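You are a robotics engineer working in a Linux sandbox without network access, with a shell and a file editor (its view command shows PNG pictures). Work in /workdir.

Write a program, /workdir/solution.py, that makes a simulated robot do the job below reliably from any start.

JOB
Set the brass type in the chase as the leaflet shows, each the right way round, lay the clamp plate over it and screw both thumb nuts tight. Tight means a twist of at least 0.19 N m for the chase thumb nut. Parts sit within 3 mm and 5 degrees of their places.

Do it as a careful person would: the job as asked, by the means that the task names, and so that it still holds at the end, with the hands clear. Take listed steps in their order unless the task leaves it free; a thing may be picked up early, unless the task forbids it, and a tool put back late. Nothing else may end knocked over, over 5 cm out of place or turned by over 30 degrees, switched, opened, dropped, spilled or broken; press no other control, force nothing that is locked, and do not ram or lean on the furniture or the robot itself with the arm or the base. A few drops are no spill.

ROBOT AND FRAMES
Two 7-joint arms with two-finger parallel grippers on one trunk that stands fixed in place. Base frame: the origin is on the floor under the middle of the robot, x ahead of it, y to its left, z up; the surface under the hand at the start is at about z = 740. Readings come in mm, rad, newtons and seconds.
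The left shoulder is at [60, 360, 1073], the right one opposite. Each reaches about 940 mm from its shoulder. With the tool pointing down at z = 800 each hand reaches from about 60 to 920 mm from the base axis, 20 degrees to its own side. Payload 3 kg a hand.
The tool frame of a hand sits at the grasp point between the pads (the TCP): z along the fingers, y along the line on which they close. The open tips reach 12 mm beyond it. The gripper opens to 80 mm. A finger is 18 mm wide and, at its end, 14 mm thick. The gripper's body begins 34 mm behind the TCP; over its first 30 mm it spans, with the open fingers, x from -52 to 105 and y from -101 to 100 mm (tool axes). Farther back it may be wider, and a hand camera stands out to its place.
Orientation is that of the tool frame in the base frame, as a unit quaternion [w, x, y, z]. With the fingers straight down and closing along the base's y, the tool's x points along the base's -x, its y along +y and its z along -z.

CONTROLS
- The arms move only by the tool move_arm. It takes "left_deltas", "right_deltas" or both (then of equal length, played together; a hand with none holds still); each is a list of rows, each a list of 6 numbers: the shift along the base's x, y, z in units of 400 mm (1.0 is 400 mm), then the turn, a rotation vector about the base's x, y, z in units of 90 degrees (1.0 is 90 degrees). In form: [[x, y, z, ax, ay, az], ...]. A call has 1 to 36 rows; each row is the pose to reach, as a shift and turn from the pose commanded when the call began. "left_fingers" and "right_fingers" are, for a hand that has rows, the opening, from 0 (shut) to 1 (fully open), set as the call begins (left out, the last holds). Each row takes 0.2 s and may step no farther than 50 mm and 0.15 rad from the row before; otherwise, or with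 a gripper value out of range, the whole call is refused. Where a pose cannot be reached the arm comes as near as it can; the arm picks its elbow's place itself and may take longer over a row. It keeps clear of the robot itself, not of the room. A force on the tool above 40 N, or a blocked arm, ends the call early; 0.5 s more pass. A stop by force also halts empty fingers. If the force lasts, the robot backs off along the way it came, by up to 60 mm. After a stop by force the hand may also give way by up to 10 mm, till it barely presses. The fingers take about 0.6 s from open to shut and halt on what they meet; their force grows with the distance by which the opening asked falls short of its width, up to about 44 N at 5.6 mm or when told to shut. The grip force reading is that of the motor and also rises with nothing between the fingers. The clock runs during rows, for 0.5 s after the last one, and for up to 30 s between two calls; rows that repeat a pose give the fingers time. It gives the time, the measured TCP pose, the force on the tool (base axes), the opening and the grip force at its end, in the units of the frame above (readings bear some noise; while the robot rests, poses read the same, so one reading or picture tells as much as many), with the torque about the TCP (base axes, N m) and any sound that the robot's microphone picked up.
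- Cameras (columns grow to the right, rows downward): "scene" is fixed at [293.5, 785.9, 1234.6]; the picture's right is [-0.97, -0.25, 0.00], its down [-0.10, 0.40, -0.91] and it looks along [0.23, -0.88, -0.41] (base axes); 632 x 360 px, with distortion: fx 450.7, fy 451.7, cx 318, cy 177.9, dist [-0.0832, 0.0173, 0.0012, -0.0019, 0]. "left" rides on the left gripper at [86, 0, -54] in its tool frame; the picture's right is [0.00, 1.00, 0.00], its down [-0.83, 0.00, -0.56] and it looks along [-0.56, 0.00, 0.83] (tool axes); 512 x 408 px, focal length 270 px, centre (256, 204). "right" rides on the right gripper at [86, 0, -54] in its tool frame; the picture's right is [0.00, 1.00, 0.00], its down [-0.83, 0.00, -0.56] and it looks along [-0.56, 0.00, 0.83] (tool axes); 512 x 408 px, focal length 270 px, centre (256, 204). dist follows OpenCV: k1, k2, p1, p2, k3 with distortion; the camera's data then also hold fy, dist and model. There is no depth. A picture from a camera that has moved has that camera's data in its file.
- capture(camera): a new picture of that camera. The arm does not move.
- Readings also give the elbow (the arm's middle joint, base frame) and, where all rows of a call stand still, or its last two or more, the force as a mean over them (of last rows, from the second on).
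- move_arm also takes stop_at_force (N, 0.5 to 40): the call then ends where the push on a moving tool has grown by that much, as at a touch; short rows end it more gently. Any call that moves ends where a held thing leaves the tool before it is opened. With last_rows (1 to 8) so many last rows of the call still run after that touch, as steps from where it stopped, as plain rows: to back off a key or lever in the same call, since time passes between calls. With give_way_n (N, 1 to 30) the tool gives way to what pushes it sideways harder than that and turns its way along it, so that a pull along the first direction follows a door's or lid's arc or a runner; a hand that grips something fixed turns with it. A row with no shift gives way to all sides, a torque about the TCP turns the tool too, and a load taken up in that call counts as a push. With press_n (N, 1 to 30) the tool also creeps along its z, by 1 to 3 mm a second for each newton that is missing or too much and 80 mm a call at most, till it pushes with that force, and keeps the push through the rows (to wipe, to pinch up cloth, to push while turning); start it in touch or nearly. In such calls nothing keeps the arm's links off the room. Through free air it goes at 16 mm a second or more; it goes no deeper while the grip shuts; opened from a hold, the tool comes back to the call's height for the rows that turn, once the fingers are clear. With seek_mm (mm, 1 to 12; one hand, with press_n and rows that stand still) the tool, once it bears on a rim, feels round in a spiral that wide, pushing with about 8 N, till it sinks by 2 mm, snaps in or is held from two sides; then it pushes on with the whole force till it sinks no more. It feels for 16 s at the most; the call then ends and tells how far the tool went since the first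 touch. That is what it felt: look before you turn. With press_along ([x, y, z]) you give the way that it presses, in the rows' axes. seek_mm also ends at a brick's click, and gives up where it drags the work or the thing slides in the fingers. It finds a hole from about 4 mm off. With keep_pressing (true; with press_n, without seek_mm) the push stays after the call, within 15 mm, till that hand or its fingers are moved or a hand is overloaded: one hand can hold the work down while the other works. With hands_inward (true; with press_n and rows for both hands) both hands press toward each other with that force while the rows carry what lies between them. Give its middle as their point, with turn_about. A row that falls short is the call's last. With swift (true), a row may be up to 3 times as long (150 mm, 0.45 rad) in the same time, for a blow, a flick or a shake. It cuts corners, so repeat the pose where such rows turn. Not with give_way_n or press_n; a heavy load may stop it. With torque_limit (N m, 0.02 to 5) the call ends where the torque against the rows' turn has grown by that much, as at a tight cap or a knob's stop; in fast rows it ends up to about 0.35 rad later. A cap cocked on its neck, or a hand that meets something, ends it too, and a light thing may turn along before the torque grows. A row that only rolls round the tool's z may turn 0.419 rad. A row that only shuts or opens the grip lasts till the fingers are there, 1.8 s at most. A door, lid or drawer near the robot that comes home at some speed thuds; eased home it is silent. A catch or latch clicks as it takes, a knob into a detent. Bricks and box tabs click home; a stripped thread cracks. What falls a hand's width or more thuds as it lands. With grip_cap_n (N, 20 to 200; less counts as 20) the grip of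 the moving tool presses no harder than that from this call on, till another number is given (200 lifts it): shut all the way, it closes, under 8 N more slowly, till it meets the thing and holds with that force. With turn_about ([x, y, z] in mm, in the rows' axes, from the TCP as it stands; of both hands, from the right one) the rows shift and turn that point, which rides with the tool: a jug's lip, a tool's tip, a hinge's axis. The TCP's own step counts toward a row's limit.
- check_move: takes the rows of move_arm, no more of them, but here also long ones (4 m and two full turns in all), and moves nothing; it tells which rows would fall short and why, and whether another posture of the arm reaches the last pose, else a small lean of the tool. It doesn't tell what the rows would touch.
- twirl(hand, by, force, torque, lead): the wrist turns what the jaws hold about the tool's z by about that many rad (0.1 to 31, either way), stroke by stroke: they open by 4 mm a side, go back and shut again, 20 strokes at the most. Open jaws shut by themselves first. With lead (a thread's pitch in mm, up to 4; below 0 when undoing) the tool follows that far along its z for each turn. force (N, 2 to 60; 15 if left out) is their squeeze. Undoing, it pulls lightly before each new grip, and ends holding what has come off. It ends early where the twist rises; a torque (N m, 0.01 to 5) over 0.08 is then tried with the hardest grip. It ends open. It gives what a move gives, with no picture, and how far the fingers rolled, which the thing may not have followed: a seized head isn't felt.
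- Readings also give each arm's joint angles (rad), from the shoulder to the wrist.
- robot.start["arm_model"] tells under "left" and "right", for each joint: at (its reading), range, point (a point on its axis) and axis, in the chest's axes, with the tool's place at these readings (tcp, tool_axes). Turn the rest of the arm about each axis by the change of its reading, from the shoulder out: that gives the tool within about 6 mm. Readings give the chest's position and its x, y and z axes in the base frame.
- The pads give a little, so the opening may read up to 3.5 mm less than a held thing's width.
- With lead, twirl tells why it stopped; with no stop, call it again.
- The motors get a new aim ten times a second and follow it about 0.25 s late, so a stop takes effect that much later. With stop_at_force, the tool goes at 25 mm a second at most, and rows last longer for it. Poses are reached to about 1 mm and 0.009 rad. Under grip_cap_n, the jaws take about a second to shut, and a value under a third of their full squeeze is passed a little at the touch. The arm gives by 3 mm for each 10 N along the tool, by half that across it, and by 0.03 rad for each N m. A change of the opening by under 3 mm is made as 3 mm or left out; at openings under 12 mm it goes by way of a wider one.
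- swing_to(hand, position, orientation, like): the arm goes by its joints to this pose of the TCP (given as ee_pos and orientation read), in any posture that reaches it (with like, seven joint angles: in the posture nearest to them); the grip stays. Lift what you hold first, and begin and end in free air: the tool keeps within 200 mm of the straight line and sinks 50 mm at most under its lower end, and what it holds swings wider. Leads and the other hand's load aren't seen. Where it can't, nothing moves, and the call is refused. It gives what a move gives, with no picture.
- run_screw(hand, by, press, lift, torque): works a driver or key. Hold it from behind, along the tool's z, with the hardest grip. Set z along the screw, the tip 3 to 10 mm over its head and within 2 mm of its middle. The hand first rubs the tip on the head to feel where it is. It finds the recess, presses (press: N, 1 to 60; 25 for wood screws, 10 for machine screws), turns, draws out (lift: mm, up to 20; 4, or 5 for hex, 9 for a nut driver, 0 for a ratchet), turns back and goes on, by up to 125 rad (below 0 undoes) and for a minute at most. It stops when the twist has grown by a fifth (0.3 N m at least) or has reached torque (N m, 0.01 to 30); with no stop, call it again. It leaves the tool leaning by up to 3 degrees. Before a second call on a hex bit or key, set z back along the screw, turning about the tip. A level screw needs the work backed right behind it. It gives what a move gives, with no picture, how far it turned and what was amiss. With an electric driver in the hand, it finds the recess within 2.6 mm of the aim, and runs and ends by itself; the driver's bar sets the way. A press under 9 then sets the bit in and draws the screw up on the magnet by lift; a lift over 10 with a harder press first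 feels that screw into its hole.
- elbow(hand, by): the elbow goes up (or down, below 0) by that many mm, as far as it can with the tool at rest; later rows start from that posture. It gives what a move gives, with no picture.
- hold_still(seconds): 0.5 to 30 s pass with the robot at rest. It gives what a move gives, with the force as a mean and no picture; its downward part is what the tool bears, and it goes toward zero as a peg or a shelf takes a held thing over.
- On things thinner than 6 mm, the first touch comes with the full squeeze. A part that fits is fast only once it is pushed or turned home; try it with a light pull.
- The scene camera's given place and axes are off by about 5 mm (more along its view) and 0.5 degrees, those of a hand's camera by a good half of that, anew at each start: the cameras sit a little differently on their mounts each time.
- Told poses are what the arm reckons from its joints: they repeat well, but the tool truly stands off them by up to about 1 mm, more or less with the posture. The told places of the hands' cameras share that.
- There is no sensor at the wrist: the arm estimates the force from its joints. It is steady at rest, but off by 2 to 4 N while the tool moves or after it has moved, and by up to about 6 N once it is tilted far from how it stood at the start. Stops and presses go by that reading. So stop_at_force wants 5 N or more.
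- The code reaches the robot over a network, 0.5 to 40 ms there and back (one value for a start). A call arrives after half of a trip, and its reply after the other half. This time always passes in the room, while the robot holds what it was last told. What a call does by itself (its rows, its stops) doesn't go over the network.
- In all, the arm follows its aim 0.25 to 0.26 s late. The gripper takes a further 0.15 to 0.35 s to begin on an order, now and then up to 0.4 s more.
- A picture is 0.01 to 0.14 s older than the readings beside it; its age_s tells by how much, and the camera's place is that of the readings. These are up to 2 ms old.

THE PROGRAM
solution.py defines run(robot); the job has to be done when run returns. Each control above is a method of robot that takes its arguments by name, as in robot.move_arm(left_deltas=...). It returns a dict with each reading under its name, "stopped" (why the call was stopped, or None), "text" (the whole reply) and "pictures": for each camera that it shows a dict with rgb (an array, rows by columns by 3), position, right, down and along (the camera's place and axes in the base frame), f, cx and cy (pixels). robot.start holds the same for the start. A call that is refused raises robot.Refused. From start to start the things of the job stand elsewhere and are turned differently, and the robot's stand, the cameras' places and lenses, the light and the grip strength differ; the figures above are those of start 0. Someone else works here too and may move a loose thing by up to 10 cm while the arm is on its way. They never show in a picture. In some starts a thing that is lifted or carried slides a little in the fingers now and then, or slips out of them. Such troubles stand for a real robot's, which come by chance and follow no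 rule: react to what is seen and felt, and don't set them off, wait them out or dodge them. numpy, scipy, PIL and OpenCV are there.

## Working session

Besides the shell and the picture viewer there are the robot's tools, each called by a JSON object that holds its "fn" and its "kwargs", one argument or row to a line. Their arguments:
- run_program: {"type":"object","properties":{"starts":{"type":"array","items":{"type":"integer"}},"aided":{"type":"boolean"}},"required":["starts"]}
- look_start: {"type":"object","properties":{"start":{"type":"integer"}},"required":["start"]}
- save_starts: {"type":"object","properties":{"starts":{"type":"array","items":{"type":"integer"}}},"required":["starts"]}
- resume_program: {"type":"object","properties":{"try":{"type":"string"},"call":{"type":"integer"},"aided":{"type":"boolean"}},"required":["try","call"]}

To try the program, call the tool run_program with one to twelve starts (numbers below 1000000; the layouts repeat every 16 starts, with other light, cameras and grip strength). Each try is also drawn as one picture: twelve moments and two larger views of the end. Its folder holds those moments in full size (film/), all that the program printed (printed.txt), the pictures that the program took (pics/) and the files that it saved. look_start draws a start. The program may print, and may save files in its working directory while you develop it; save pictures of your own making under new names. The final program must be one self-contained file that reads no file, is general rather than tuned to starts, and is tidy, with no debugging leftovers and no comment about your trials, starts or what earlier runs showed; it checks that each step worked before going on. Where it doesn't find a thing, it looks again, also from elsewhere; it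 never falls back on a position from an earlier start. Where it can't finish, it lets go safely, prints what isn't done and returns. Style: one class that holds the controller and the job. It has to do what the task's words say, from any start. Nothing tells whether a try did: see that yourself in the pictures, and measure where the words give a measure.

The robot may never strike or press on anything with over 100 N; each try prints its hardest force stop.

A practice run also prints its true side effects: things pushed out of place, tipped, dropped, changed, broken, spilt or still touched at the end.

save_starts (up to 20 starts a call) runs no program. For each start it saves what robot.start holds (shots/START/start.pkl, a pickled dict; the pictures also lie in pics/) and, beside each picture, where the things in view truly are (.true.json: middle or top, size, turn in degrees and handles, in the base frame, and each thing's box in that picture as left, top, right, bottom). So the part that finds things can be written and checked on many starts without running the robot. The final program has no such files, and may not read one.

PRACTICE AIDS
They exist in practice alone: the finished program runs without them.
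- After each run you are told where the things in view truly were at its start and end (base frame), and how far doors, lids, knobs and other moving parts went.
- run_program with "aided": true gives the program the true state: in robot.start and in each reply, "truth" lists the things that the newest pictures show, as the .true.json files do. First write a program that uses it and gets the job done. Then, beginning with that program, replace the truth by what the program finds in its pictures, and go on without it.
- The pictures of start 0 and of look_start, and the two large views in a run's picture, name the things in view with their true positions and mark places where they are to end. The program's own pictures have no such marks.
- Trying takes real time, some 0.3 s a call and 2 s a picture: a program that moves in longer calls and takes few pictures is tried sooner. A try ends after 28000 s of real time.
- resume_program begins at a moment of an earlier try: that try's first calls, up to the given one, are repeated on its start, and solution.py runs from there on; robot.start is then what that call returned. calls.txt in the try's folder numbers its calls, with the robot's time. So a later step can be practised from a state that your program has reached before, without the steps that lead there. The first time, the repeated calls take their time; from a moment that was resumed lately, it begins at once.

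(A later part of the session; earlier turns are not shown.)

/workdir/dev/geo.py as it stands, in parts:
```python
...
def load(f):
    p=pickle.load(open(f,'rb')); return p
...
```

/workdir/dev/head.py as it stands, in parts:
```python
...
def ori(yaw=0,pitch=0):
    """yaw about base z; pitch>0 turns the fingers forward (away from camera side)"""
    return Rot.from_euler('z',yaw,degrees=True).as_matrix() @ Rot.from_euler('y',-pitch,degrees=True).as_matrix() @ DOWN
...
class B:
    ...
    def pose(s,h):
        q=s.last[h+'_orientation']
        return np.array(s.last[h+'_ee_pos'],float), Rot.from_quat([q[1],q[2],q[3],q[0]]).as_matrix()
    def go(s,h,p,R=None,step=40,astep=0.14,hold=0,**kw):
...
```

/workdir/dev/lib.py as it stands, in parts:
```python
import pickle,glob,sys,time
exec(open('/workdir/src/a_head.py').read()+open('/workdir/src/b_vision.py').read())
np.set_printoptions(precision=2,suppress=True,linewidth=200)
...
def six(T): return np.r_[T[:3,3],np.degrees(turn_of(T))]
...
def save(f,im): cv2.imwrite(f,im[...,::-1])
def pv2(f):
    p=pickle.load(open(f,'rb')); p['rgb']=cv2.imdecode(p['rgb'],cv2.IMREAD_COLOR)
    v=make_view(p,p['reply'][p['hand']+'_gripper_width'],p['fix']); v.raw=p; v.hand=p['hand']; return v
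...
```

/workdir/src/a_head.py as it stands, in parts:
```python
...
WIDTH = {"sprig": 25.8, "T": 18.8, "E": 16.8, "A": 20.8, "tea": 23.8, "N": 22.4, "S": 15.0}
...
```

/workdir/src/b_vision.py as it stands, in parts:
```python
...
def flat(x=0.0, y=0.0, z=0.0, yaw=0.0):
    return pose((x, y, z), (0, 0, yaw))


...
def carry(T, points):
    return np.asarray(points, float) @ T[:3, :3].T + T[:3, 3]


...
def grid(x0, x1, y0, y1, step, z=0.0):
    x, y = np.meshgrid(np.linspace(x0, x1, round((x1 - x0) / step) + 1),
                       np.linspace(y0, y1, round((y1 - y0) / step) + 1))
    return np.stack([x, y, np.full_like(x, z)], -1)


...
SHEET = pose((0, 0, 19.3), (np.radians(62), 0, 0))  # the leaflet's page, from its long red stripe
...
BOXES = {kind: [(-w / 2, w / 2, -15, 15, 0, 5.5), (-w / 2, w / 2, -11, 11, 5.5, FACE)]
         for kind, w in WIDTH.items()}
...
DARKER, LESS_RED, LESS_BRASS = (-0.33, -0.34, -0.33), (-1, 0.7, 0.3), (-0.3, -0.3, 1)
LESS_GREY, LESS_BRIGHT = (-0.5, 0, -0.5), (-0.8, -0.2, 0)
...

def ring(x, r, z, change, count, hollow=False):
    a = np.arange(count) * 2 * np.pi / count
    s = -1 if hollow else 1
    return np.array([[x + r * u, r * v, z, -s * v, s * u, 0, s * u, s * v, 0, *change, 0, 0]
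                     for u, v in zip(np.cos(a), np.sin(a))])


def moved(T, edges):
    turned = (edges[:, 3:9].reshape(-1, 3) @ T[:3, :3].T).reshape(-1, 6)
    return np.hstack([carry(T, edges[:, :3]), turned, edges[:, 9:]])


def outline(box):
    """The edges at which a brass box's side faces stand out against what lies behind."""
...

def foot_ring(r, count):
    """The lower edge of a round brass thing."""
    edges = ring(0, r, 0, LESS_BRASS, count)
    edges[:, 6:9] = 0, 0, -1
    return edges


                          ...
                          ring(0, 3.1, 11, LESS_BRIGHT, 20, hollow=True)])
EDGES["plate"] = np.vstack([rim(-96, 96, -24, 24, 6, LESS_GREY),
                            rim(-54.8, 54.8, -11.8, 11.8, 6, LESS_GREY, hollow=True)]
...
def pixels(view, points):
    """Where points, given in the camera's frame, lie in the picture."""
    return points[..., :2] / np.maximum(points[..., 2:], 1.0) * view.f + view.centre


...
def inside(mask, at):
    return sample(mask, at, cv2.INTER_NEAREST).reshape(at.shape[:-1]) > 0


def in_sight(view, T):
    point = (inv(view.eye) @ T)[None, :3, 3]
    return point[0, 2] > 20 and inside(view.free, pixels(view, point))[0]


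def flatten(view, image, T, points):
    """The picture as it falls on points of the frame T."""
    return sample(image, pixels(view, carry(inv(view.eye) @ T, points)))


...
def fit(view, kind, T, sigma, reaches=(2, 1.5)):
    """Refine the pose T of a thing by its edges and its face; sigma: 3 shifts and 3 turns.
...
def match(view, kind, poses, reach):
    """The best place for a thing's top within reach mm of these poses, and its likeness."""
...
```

```bash
cd /workdir; sed -n '64,73p' runs/014_start1/calls.txt | cut -c1-330; cat dev/head.py | head -60
```

```text
64 109.7 s capture
65 113.4 s move_arm
66 113.4 s capture
67 115.2 s move_arm
68 115.2 s capture
69 116.4 s move_arm
70 117.5 s move_arm
71 119.7 s move_arm
72 121.0 s move_arm
73 122.5 s move_arm
import numpy as np, cv2, pickle
from scipy.spatial.transform import Rotation as Rot
DOWN = np.array([[-1.,0,0],[0,1,0],[0,0,-1]])
def ori(yaw=0,pitch=0):
    """yaw about base z; pitch>0 turns the fingers forward (away from camera side)"""
    return Rot.from_euler('z',yaw,degrees=True).as_matrix() @ Rot.from_euler('y',-pitch,degrees=True).as_matrix() @ DOWN
CAM=np.array([86,0,-54.])
class B:
    def __init__(s,robot):
        s.r=robot; s.last=robot.start; s.cmd={}
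        for h in ('left','right'):
            s.cmd[h]=s.pose(h)
        s.n=0
    def pose(s,h):
        q=s.last[h+'_orientation']
        return np.array(s.last[h+'_ee_pos'],float), Rot.from_quat([q[1],q[2],q[3],q[0]]).as_matrix()
    def go(s,h,p,R=None,step=40,astep=0.14,hold=0,**kw):
        p0,R0=s.cmd[h]; p=np.array(p,float)
        if R is None: R=R0
        rv=Rot.from_matrix(R@R0.T).as_rotvec()
        n=max(1,int(np.ceil(max(np.linalg.norm(p-p0)/step,np.linalg.norm(rv)/astep))))
        rows=[list((p-p0)*k/n/400)+list(rv*k/n/(np.pi/2)) for k in range(1,n+1)]
        rows+= [rows[-1]]*hold
        if 'fingers' in kw: kw[h+'_fingers']=kw.pop('fingers')
        s.last=s.r.move_arm(**{h+'_deltas':rows},**kw)
        s.cmd[h]=(p,R)
        if s.last['stopped'] or 'out of reach' in s.last['text']:
            print('stopped',s.last['stopped'],[l for l in s.last['text'].split('\n') if 'reach' in l]); s.cmd[h]=s.pose(h)
        return s.last
    def snap(s,h,name=None):
        r=s.r.capture(camera=h); p=r['pictures'][h]
        if name: pickle.dump(dict(p,hand=h,cmd=s.cmd[h],truth=r.get('truth'),reply={k:v for k,v in s.last.items() if k!='pictures'}),open(f'{name}.pkl','wb')); cv2.imwrite(f'{name}.png',p['rgb'][...,::-1])
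        return p
    def look(s,h,target,dist,yaw=0,pitch=0,name=None):
        R=ori(yaw,pitch); al=R@np.array([-0.563,0,0.8265])
        c=np.array(target)-al*dist
        s.go(h,c-R@CAM,R,hold=3)
        return s.snap(h,name)
    def cam_at(s,h,c,yaw,pitch,name):
        R=ori(yaw,pitch); s.go(h,np.array(c,float)-R@CAM,R,hold=3); return s.snap(h,name)
def say(b,h,tag):
    r=b.last; R=b.pose(h)[1]
    print(tag,r['time_s'],np.round(r[h+'_ee_pos'],1).tolist(),round(np.degrees(np.arctan2(-R[0,1],R[1,1])),1),'F',r[h+'_contact_force'],'M',r[h+'_wrist_torque'],'w',r[h+'_gripper_width'],'g',r[h+'_grip_force'],(r['stopped'] or '')[:50])
def tr(b,h,name,first=False):
    for t in b.r.capture(camera=h)['truth']:
        if name in t['name']:
            print('   ',t['centre'],t['yaw'],t['tilt'],t['foot_top_z'],{k:v for k,v in t.items() if k not in ('name','centre','yaw','tilt','foot_top_z','size')})
            if first: break
def tail(b): return b.last['text'].split('chest axes')[1].split('\n',1)[1:]
```

```bash
cd /workdir; cp solution.py /tmp/sol_014.py; cat dev/head.py > solution.py; cat >> solution.py <<'EOF'
def run(robot):
    b=B(robot); h='left'; P=np.array([590,140,830.]); R=ori(-90)
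    def err(tag):
        p,Q=b.pose(h); print(tag,np.round(p-b.cmd[h][0],1).tolist(),np.round(np.degrees(Rot.from_matrix(Q@b.cmd[h][1].T).as_rotvec()),2).tolist())
    b.go(h,P,R,hold=2); err('arr')
    for k in range(2):
        b.go(h,P,R,hold=4); err('hold')
    for dz in (-15,-19,-22,-32,-15,-19,-22,-32):
        b.go(h,P+(0,0,dz),R,step=4,hold=2,stop_at_force=7); err(f'z{dz}')
    for dx in (.2,.4,.6,.8,1,1.2,1.4,1.2,1,.8,.6,.4,.2,0):
        b.go(h,P+(dx,0,-32),R,hold=2); err(f'x{dx}')
    for dx in (.3,.6,.9,1.2,.9,.6,.3,0):
        b.go(h,P+(0,dx,-32),R,hold=2); err(f'y{dx}')
EOF
```

```text
(no output)
```

{"fn": "run_program", "kwargs": {
  "starts": [1],
  "aided": true
}}

```text
start 1: the program ran to its end; ended at 42 s after 33 calls; force stops 0; side effects: none; picture: runs/015_start1/film.png
truly, at the start (base frame, mm): sprig die middle [587.0, -245.0, 752.0], turned -54.0 degrees; letter t type middle [540.0, 386.0, 752.0], turned -71.0 degrees; letter e type middle [338.0, -56.0, 752.0], turned 95.0 degrees; letter a type middle [616.0, 259.0, 752.0], turned 53.0 degrees; tea character type middle [744.0, 397.0, 752.0], turned 116.0 degrees; clamp plate middle [710.0, 140.0, 761.0], turned -90.0 degrees; chase thumb nut middle [619.0, -52.0, 745.0], turned 160.0 degrees; chase thumb nut middle [616.0, -117.0, 745.0], turned -127.0 degrees; letter n type middle [550.0, -80.0, 752.0], turned -94.0 degrees; letter s type middle [550.0, 280.0, 752.0], turned -76.0 degrees; type chase middle [590.0, 100.0, 754.0], turned -90.0 degrees
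truly, at the end (base frame, mm): sprig die middle [587.0, -245.0, 752.0], turned -54.0 degrees; letter t type middle [540.0, 386.0, 752.0], turned -71.0 degrees; letter e type middle [338.0, -56.0, 752.0], turned 95.0 degrees; letter a type middle [616.0, 259.0, 752.0], turned 53.0 degrees; tea character type middle [744.0, 397.0, 752.0], turned 116.0 degrees; clamp plate middle [710.0, 140.0, 761.0], turned -90.0 degrees; chase thumb nut middle [619.0, -52.0, 745.0], turned 160.0 degrees; chase thumb nut middle [616.0, -117.0, 745.0], turned -127.0 degrees; type chase middle [590.0, 100.0, 754.0], turned -90.0 degrees; letter s type middle [550.0, 280.0, 752.0], turned -76.0 degrees; letter n type middle [550.0, -80.0, 752.0], turned -94.0 degrees; leaflet middle [941.0, 153.0, 873.0], turned -99.0 degrees
arr [-0.1, -0.4, -0.3] [-0.08, 0.24, 0.08]
hold [-0.2, -0.3, -0.2] [-0.08, 0.24, 0.16]
hold [-0.2, -0.3, -0.2] [-0.08, 0.24, 0.16]
z-15 [0.8, -0.3, -0.3] [-0.08, 0.24, 0.16]
z-19 [0.4, -0.5, -0.2] [-0.08, 0.24, 0.16]
z-22 [0.6, -0.4, 0.2] [-0.08, 0.24, 0.16]
z-32 [0.7, -0.1, 0.4] [-0.08, 0.24, 0.16]
z-15 [0.3, -0.2, -0.1] [-0.08, 0.24, 0.16]
z-19 [0.4, -0.3, 0.0] [-0.08, 0.24, 0.16]
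z-22 [0.3, -0.1, -0.3] [-0.08, 0.24, 0.16]
z-32 [0.5, 0.1, 0.2] [-0.08, 0.24, 0.16]
x0.2 [0.3, 0.1, 0.3] [-0.08, 0.24, 0.16]
x0.4 [0.1, 0.1, 0.3] [-0.08, 0.24, 0.16]
x0.6 [-0.1, 0.1, 0.3] [-0.08, 0.24, 0.16]
x0.8 [0.6, 0.0, 0.4] [-0.08, 0.24, 0.16]
x1 [0.5, 0.0, 0.5] [-0.08, 0.24, 0.16]
x1.2 [0.3, 0.0, 0.5] [-0.08, 0.24, 0.16]
x1.4 [0.1, 0.0, 0.5] [-0.08, 0.24, 0.16]
x1.2 [0.3, -0.1, 0.5] [-0.08, 0.24, 0.16]
x1 [0.5, -0.1, 0.5] [-0.08, 0.24, 0.16]
x0.8 [0.7, 0.0, 0.5] [-0.08, 0.24, 0.16]
x0.6 [0.9, 0.0, 0.5] [-0.08, 0.24, 0.16]
x0.4 [0.5, 0.1, 0.4] [-0.08, 0.24, 0.16]
x0.2 [0.7, 0.1, 0.3] [-0.08, 0.24, 0.16]
x0 [0.9, 0.1, 0.4] [-0.08, 0.24, 0.16]
y0.3 [0.9, -0.2, 0.4] [-0.08, 0.24, 0.16]
y0.6 [0.9, -0.5, 0.3] [-0.08, 0.24, 0.16]
y0.9 [0.6, 0.2, 0.2] [-0.08, 0.24, 0.16]
y1.2 [0.6, -0.1, 0.1] [-0.08, 0.24, 0.16]
y0.9 [0.6, 0.2, 0.2] [-0.08, 0.24, 0.16]
y0.6 [0.6, 0.5, 0.2] [-0.08, 0.24, 0.16]
y0.3 [0.9, -0.2, 0.4] [-0.08, 0.24, 0.16]
y0 [0.9, 0.1, 0.5] [-0.08, 0.24, 0.16]
```

```bash
cd /workdir; python3 - <<'EOF'
import re
p='src/b_vision.py'; s=open(p).read()
old=s[s.index('def ring('):s.index('def moved(')]
s=s.replace(old,'''def ring(x, r, z, change, count, wall=0, hollow=False):
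    a = np.arange(count) * 2 * np.pi / count
    s = -1 if hollow else 1
    return np.array([[x + r * u, r * v, z, -s * v, s * u, 0, s * u, s * v, 0, *change, wall, 0]
                     for u, v in zip(np.cos(a), np.sin(a))])


''')
old=s[s.index('def foot_ring('):s.index('EDGES["plate"]')]
s=s.replace(old,'''def wheel(r, bottom, top):
    """The edges of a round brass thing."""
    lower = ring(0, r, bottom, LESS_BRASS, 60)
    lower[:, 6:9] = 0, 0, -1
    return np.vstack([lower, ring(0, r, top, LESS_BRIGHT, 60, wall=1),
                      ring(0, r, top, LESS_BRASS, 60, wall=-1)])


EDGES = {kind: outline(BOXES[kind][0]) for kind in WIDTH}
EDGES["nut"] = np.vstack([wheel(12.85, 3, 11), ring(0, 3.13, 11, LESS_BRIGHT, 30, hollow=True)])
''')
open(p,'w').write(s)
EOF
cat > dev/n4.py <<'EOF'
exec(open('/workdir/dev/lib.py').read())
import os
for n in range(67,130):
    f=f'runs/014_start1/v{n:03d}.pkl'
    if not os.path.exists(f): break
    v=pv2(f); p=v.raw
    if p['held']:
        if last is None: last=p['in_hand']
        T=p['tool']@last
        A,s=fit(v,'nut',T,(3,3,3,0.005+0.15*abs(last[1,0]),0.005+0.15*abs(last[1,1]),0),(4,2,1.5))
        B,s2=fit(v,'nut',T,(3,3,0,0,0,0),(4,2,1.5))
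        print(n,'held',round(s,2),six(inv(T)@A),round(s2,2),six(inv(T)@B)[:2])
    else:
        last=None
        for nm,T in p['things'].items():
            if 'nut' in nm and in_sight(v,T):
                T=T.copy(); T[2,3]=p['chase'][2,3]+(22 if nm in p['placed'] else 0)
                if nm in p['placed']: T=p['chase']@flat(78,0,22)
                T,_=match(v,'nut',[T],9)
                A,s=fit(v,'nut',T,(2,2,3,0,0,0),(3,2,1.5)); B,s2=fit(v,'nut',T,(2,2,0,0,0,0),(3,2,1.5))
                print(n,nm,round(s,2),A[:3,3],round(s2,2),B[:3,3])
EOF
python3 dev/n4.py | head -60
```

```text
67 nut 1 0.93 [ 615.08 -118.84  742.82] 0.9 [ 615.66 -117.91  740.99]
67 nut 2 0.94 [617.95 -53.48 741.37] 0.96 [618.08 -53.1  740.99]
68 nut 1 0.85 [ 615.23 -118.49  741.36] 0.85 [ 615.39 -118.23  740.99]
69 held 0.69 [-0.01 -0.02 -0.14  0.03 -0.77 -0.  ] 0.65 [-0.01 -0.05]
70 held 0.69 [ 0.78  0.14  0.56 -0.02 -1.16 -0.  ] 0.64 [-0.09  0.1 ]
71 held 0.62 [-0.01  0.19 -0.38  0.04 -0.39 -0.  ] 0.65 [0.3  0.19]
72 nut 1 0.85 [589.35  19.7  763.97] 0.84 [589.23  20.33 763.07]
72 nut 2 0.76 [618.36 -52.75 742.17] 0.81 [618.52 -52.63 741.07]
73 nut 2 0.9 [618.33 -53.81 742.69] 0.94 [618.47 -52.85 741.01]
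74 nut 2 0.8 [618.38 -53.42 741.26] 0.83 [618.42 -53.18 741.01]
75 held 0.55 [ 0.11 -0.3  -0.53 -0.   -0.48  0.  ] 0.75 [ 0.41 -0.29]
76 held 0.64 [ 0.42  0.24  0.2  -0.05 -0.74 -0.  ] 0.62 [0.02 0.23]
77 held 0.65 [-0.82 -0.43 -0.46  0.03 -1.44 -0.  ] 0.55 [-0.62 -0.43]
78 held 0.73 [-1.17  0.24 -0.83  0.03 -1.9  -0.  ] 0.55 [-0.61  0.24]
79 held 0.71 [-0.32 -0.15 -0.29 -0.08 -3.45 -0.  ] 0.6 [-0.81 -0.09]
80 held 0.52 [-2.14 -0.29 -1.94  0.06 -3.47  0.  ] 0.61 [-0.87 -0.24]
81 held 0.67 [-0.06  0.41  0.14 -0.01 -6.71  0.  ] 0.51 [-1.9   0.43]
82 held 0.6 [ 1.08 -0.39  0.71 -0.08 -7.82 -0.  ] 0.45 [-1.77 -0.39]
83 held 0.68 [ 1.39 -0.41  0.86 -0.08 -8.44  0.  ] 0.5 [-1.87 -0.41]
84 held 0.72 [ 0.97  0.44  0.34 -0.07 -8.55 -0.  ] 0.4 [-1.62  0.45]
85 held 0.6 [-1.15 -0.03 -0.51 -0.13 -6.03 -0.  ] 0.26 [ 0.53 -0.18]
86 nut 2 0.91 [645.75 -61.01 742.24] 0.93 [645.84 -60.19 740.85]
87 nut 2 0.84 [645.89 -60.22 740.81] 0.83 [645.89 -60.25 740.85]
88 held 0.68 [-0.13  0.2  -0.45  0.13 -1.34 -0.  ] 0.65 [-0.03  0.17]
89 held 0.6 [ 1.21 -0.31  0.34  0.07 -1.6   0.  ] 0.56 [ 0.47 -0.34]
90 held 0.67 [-1.22  0.01 -0.77 -0.   -1.48  0.  ] 0.51 [-0.64  0.04]
91 held 0.65 [-0.77 -0.02 -1.08 -0.03 -1.87  0.  ] 0.51 [0.21 0.04]
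92 held 0.58 [-2.55 -0.05 -1.66  0.08 -3.51 -0.  ] 0.56 [-1.35 -0.07]
93 held 0.51 [ 1.06 -0.2   0.12  0.01 -5.86 -0.  ] 0.5 [-0.92 -0.27]
94 held 0.55 [-1.74 -0.17 -1.48 -0.03 -4.86 -0.  ] 0.57 [-1.46 -0.15]
95 held 0.58 [-0.35 -0.18 -0.41  0.03 -4.37 -0.  ] 0.38 [-1.08 -0.21]
96 held 0.63 [ 0.5   0.05  0.21  0.04 -5.38 -0.  ] 0.38 [-1.2  -0.01]
97 held 0.67 [  2.38  -0.17   1.41  -0.27 -10.92  -0.  ] 0.33 [-1.3  -0.14]
98 held 0.8 [  3.24   0.24   2.    -0.22 -12.35   0.  ] 0.26 [-1.65  0.22]
99 nut 2 0.91 [653.98 -61.42 742.74] 0.96 [654.24 -60.31 740.81]
100 nut 2 0.79 [654.03 -60.28 740.59] 0.77 [654.01 -60.46 740.81]
101 held 0.68 [-0.55 -0.12 -0.6   0.04 -0.55  0.  ] 0.61 [-0.05 -0.11]
102 held 0.56 [ 0.01  0.24 -0.18 -0.11 -0.88 -0.  ] 0.55 [0.17 0.27]
103 held 0.58 [-0.3  -0.14 -0.42  0.04 -1.88  0.  ] 0.49 [-0.24 -0.11]
104 held 0.67 [-0.89 -0.45 -0.37  0.06 -3.67  0.  ] 0.6 [-1.36 -0.44]
105 held 0.73 [ 0.06  0.   -0.42  0.08 -4.75  0.  ] 0.58 [-0.49  0.03]
106 held 0.65 [-0.4  -0.1  -0.73  0.05 -4.96  0.  ] 0.59 [-0.69 -0.08]
107 held 0.7 [ 0.12  0.02  0.23  0.08 -5.88  0.  ] 0.6 [-1.59 -0.02]
108 held 0.71 [-0.75 -0.27 -0.41  0.1  -5.68 -0.  ] 0.55 [-1.7  -0.28]
109 held 0.58 [-0.01  0.22  0.03  0.01 -6.29 -0.  ] 0.54 [-1.77  0.19]
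110 held 0.63 [-1.37 -0.59 -1.35 -0.03 -4.84 -0.  ] 0.28 [-1.15 -0.47]
111 held 0.73 [  2.62   0.05   1.95  -0.2  -10.24   0.  ] 0.32 [-1.63 -0.01]
112 nut 2 0.93 [651.16 -60.02 742.51] 0.96 [651.33 -59.   740.78]
113 nut 2 0.82 [651.06 -59.19 740.92] 0.79 [651.08 -59.09 740.78]
114 held 0.66 [-0.91  0.14 -0.6  -0.1  -0.5  -0.  ] 0.71 [-0.42  0.2 ]
115 held 0.56 [ 0.86  0.    0.73  0.07 -0.92 -0.  ] 0.59 [-0.24 -0.03]
116 held 0.49 [ 0.58  0.1   0.94 -0.03 -1.59 -0.  ] 0.45 [-1.01  0.11]
117 held 0.58 [-0.94 -0.12 -0.63  0.08 -0.9  -0.  ] 0.58 [-0.35 -0.14]
118 held 0.62 [-1.3  -0.11 -0.36  0.06 -1.64 -0.  ] 0.54 [-1.28 -0.1 ]
119 held 0.6 [-1.02 -0.12 -0.16  0.09 -1.51  0.  ] 0.55 [-1.16 -0.13]
120 held 0.68 [-1.5  -0.02 -0.81  0.08 -1.9  -0.  ] 0.55 [-0.95 -0.04]
121 held 0.69 [-0.91 -0.07 -0.49  0.02 -2.92  0.  ] 0.59 [-1.01 -0.08]
122 held 0.66 [-0.48  0.16 -0.    0.01 -3.96  0.  ] 0.57 [-1.35  0.16]
123 held 0.68 [-0.27  0.02  0.23  0.04 -4.19  0.  ] 0.58 [-1.62  0.  ]
124 held 0.78 [ 2.09  0.    1.39 -0.3  -5.25 -0.  ] 0.7 [-0.89  0.04]
```

```bash
cd /workdir; cat > dev/l1.py <<'EOF'
exec(open('/workdir/dev/lib.py').read())
best=None
L=pv2('runs/014_start1/v020.pkl').raw['things']['leaflet']
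for n in range(1,18):
    v=pv2(f'runs/014_start1/v{n:03d}.pkl')
    pts=grid(-310,110,-18,280,4)
    at=pixels(v,carry(inv(v.eye)@L@SHEET,pts)); m=inside(v.free,at).mean()
    d=norm(v.eye[:3,3]-(L@SHEET@flat(-100,130))[:3,3])
    print(n,round(m,2),round(d))
    if best is None or m/d>best[0]: best=m/d,v
v=best[1]
im=flatten(v,v.rgb,L@SHEET,grid(-310,110,-18,280,.4))[::-1]
save('o.png',np.clip(im,0,255).astype(np.uint8))
EOF
python3 dev/l1.py; ls *.png | head -50
```

```text
1 0.35 636
2 0.62 596
3 0.0 577
4 0.39 374
5 0.5 450
6 0.0 690
7 0.09 556
8 0.55 426
9 0.02 407
10 0.21 452
11 0.0 317
12 0.0 307
13 0.01 410
14 0.17 448
15 0.0 353
16 0.0 309
17 0.0 306
o.png
```

View /workdir/o.png

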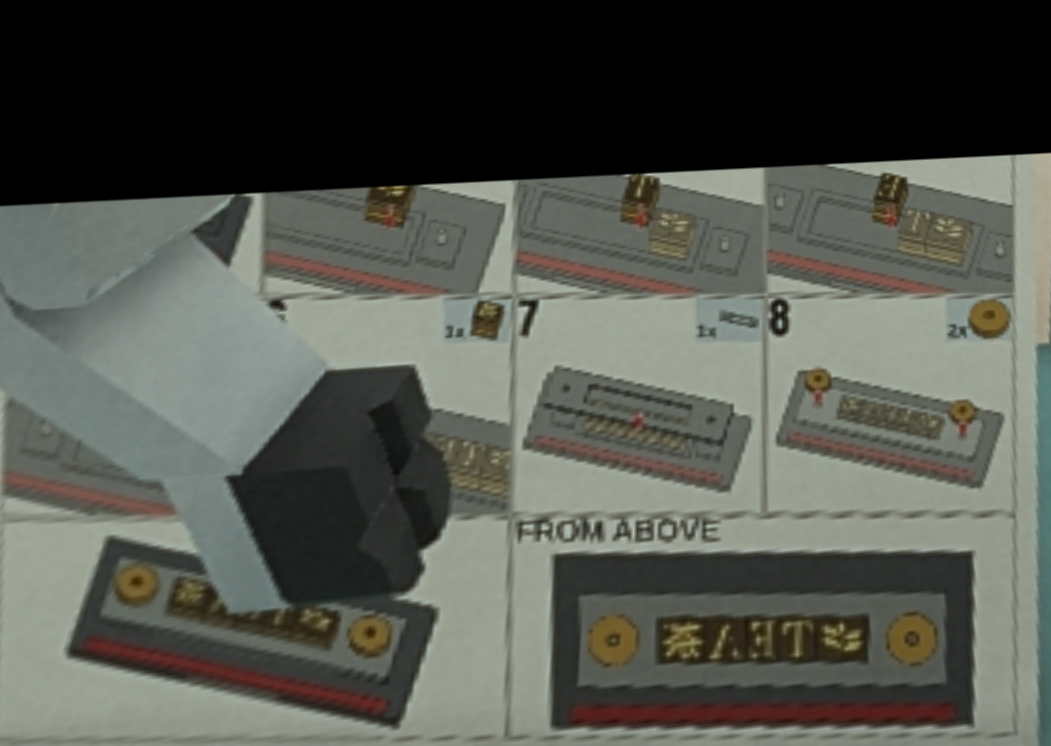

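```bash
cd /workdir; ls start0/pics; cat start0/pics/000_scene.json | head -c 1500; echo; python3 -c "
import json,glob
d=json.load(open(glob.glob('shots/1/pics/*scene.true.json')[0] if glob.glob('shots/1/pics/*scene.true.json') else glob.glob('shots/1/*scene.true.json')[0]))
for t in (d if isinstance(d,list) else d.get('things',d)): print(t)
" | cut -c1-260; python3 - <<'EOF'
import pickle
p=pickle.load(open('/workdir/runs/014_start1/v066.pkl','rb'))
for t in p['truth']: print(t)
print({k:v[:3,3].round(1) for k,v in p['placed'].items()})
EOF
```

```text
000_left.json
000_left.png
000_right.json
000_right.png
000_scene.json
000_scene.png
{"position": [293.5, 785.9, 1234.6], "right": [-0.9677, -0.252, 0.0], "down": [-0.1045, 0.4014, -0.9099], "along": [0.2293, -0.8806, -0.4147], "f": 450.7, "cx": 318.0, "cy": 177.9, "fy": 451.7, "dist": [-0.0832, 0.0173, 0.0012, -0.0019, 0], "model": "radial", "age_s": 0.094}
{'name': 'sprig die', 'centre': [587.0, -245.0, 752.0], 'size': [26.0, 30.0, 23.0], 'yaw': -54.0, 'tilt': 0, 'foot_top_z': [740.0, 763.0], 'box': [290, 123, 300, 134]}
{'name': 'letter t type', 'centre': [540.0, 386.0, 752.0], 'size': [19.0, 30.0, 23.0], 'yaw': -71.0, 'tilt': 0, 'foot_top_z': [740.0, 763.0], 'box': [307, 291, 322, 307]}
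{'name': 'letter e type', 'centre': [338.0, -56.0, 752.0], 'size': [17.0, 30.0, 23.0], 'yaw': 95.0, 'tilt': 0, 'foot_top_z': [740.0, 763.0], 'box': [369, 159, 380, 168]}
{'name': 'letter a type', 'centre': [616.0, 259.0, 752.0], 'size': [21.0, 30.0, 23.0], 'yaw': 53.0, 'tilt': 0, 'foot_top_z': [740.0, 763.0], 'box': [276, 245, 290, 261]}
{'name': 'tea character type', 'centre': [744.0, 397.0, 752.0], 'size': [24.0, 30.0, 23.0], 'yaw': 116.0, 'tilt': 0, 'foot_top_z': [740.0, 763.0], 'box': [217, 298, 233, 316]}
{'name': 'clamp plate', 'centre': [710.0, 140.0, 761.0], 'size': [192.0, 48.0, 6.0], 'yaw': -90.0, 'tilt': 0, 'foot_top_z': [758.0, 764.0], 'box': [236, 187, 261, 244]}
{'name': 'chase thumb nut', 'centre': [619.0, -52.0, 745.0], 'size': [26.0, 26.0, 11.0], 'yaw': 160.0, 'tilt': 0, 'foot_top_z': [740.0, 751.0], 'box': [280, 164, 289, 172]}
{'name': 'chase thumb nut', 'centre': [616.0, -117.0, 745.0], 'size': [26.0, 26.0, 11.0], 'yaw': -127.0, 'tilt': 0, 'foot_top_z': [740.0, 751.0], 'box': [282, 151, 290, 158]}
{'name': 'letter n type', 'centre': [550.0, -80.0, 752.0], 'size': [22.0, 30.0, 23.0], 'yaw': -94.0, 'tilt': 0, 'foot_top_z': [740.0, 763.0], 'box': [301, 155, 312, 165]}
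{'name': 'letter s type', 'centre': [550.0, 280.0, 752.0], 'size': [15.0, 30.0, 23.0], 'yaw': -76.0, 'tilt': 0, 'foot_top_z': [740.0, 763.0], 'box': [303, 253, 316, 265]}
{'name': 'type chase', 'centre': [590.0, 100.0, 754.0], 'size': [220.0, 90.0, 29.0], 'yaw': -90.0, 'tilt': 0, 'foot_top_z': [740.0, 769.0], 'box': [276, 176, 311, 239]}
{'name': 'sprig die', 'centre': [590.0, 59.0, 762.0], 'size': [26.0, 30.0, 23.0], 'yaw': -90.0, 'tilt': 0, 'foot_top_z': [750.0, 773.0]}
{'name': 'letter t type', 'centre': [590.0, 82.0, 762.0], 'size': [19.0, 30.0, 23.0], 'yaw': -90.0, 'tilt': 0, 'foot_top_z': [750.0, 773.0]}
{'name': 'letter e type', 'centre': [590.0, 100.0, 762.0], 'size': [17.0, 30.0, 23.0], 'yaw': -90.0, 'tilt': 0, 'foot_top_z': [750.0, 773.0]}
{'name': 'letter a type', 'centre': [590.0, 120.0, 762.0], 'size': [21.0, 30.0, 23.0], 'yaw': -90.0, 'tilt': 0, 'foot_top_z': [750.0, 773.0]}
{'name': 'tea character type', 'centre': [590.0, 142.0, 762.0], 'size': [24.0, 30.0, 23.0], 'yaw': -90.0, 'tilt': 0, 'foot_top_z': [750.0, 773.0]}
{'name': 'clamp plate', 'centre': [590.0, 99.0, 759.0], 'size': [192.0, 48.0, 6.0], 'yaw': -90.0, 'tilt': 0, 'foot_top_z': [756.0, 762.0]}
{'name': 'chase thumb nut', 'centre': [619.0, -52.0, 745.0], 'size': [26.0, 26.0, 11.0], 'yaw': 160.0, 'tilt': 0, 'foot_top_z': [740.0, 751.0]}
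{'name': 'chase thumb nut', 'centre': [616.0, -117.0, 745.0], 'size': [26.0, 26.0, 11.0], 'yaw': -127.0, 'tilt': 0, 'foot_top_z': [740.0, 751.0]}
{'name': 'type chase', 'centre': [590.0, 100.0, 754.0], 'size': [220.0, 90.0, 29.0], 'yaw': -90.0, 'tilt': 0, 'foot_top_z': [740.0, 769.0]}
{'name': 'letter n type', 'centre': [550.0, -80.0, 752.0], 'size': [22.0, 30.0, 23.0], 'yaw': -94.0, 'tilt': 0, 'foot_top_z': [740.0, 763.0]}
{'name': 'letter s type', 'centre': [550.0, 280.0, 752.0], 'size': [15.0, 30.0, 23.0], 'yaw': -76.0, 'tilt': 0, 'foot_top_z': [740.0, 763.0]}
{'name': 'leaflet', 'centre': [941.0, 153.0, 873.0], 'size': [420.0, 193.0, 265.0], 'yaw': -99.0, 'tilt': 0, 'foot_top_z': [740.0, 1005.0]}
{'sprig': array([41.8, -0.3, 11.6]), 'T': array([17.2, -0.3, 10.8]), 'E': array([-0.5,  0. , 11. ]), 'A': array([-20.5,   1. ,  10.7]), 'tea': array([-42.8,  -0.1,  11. ])}
```

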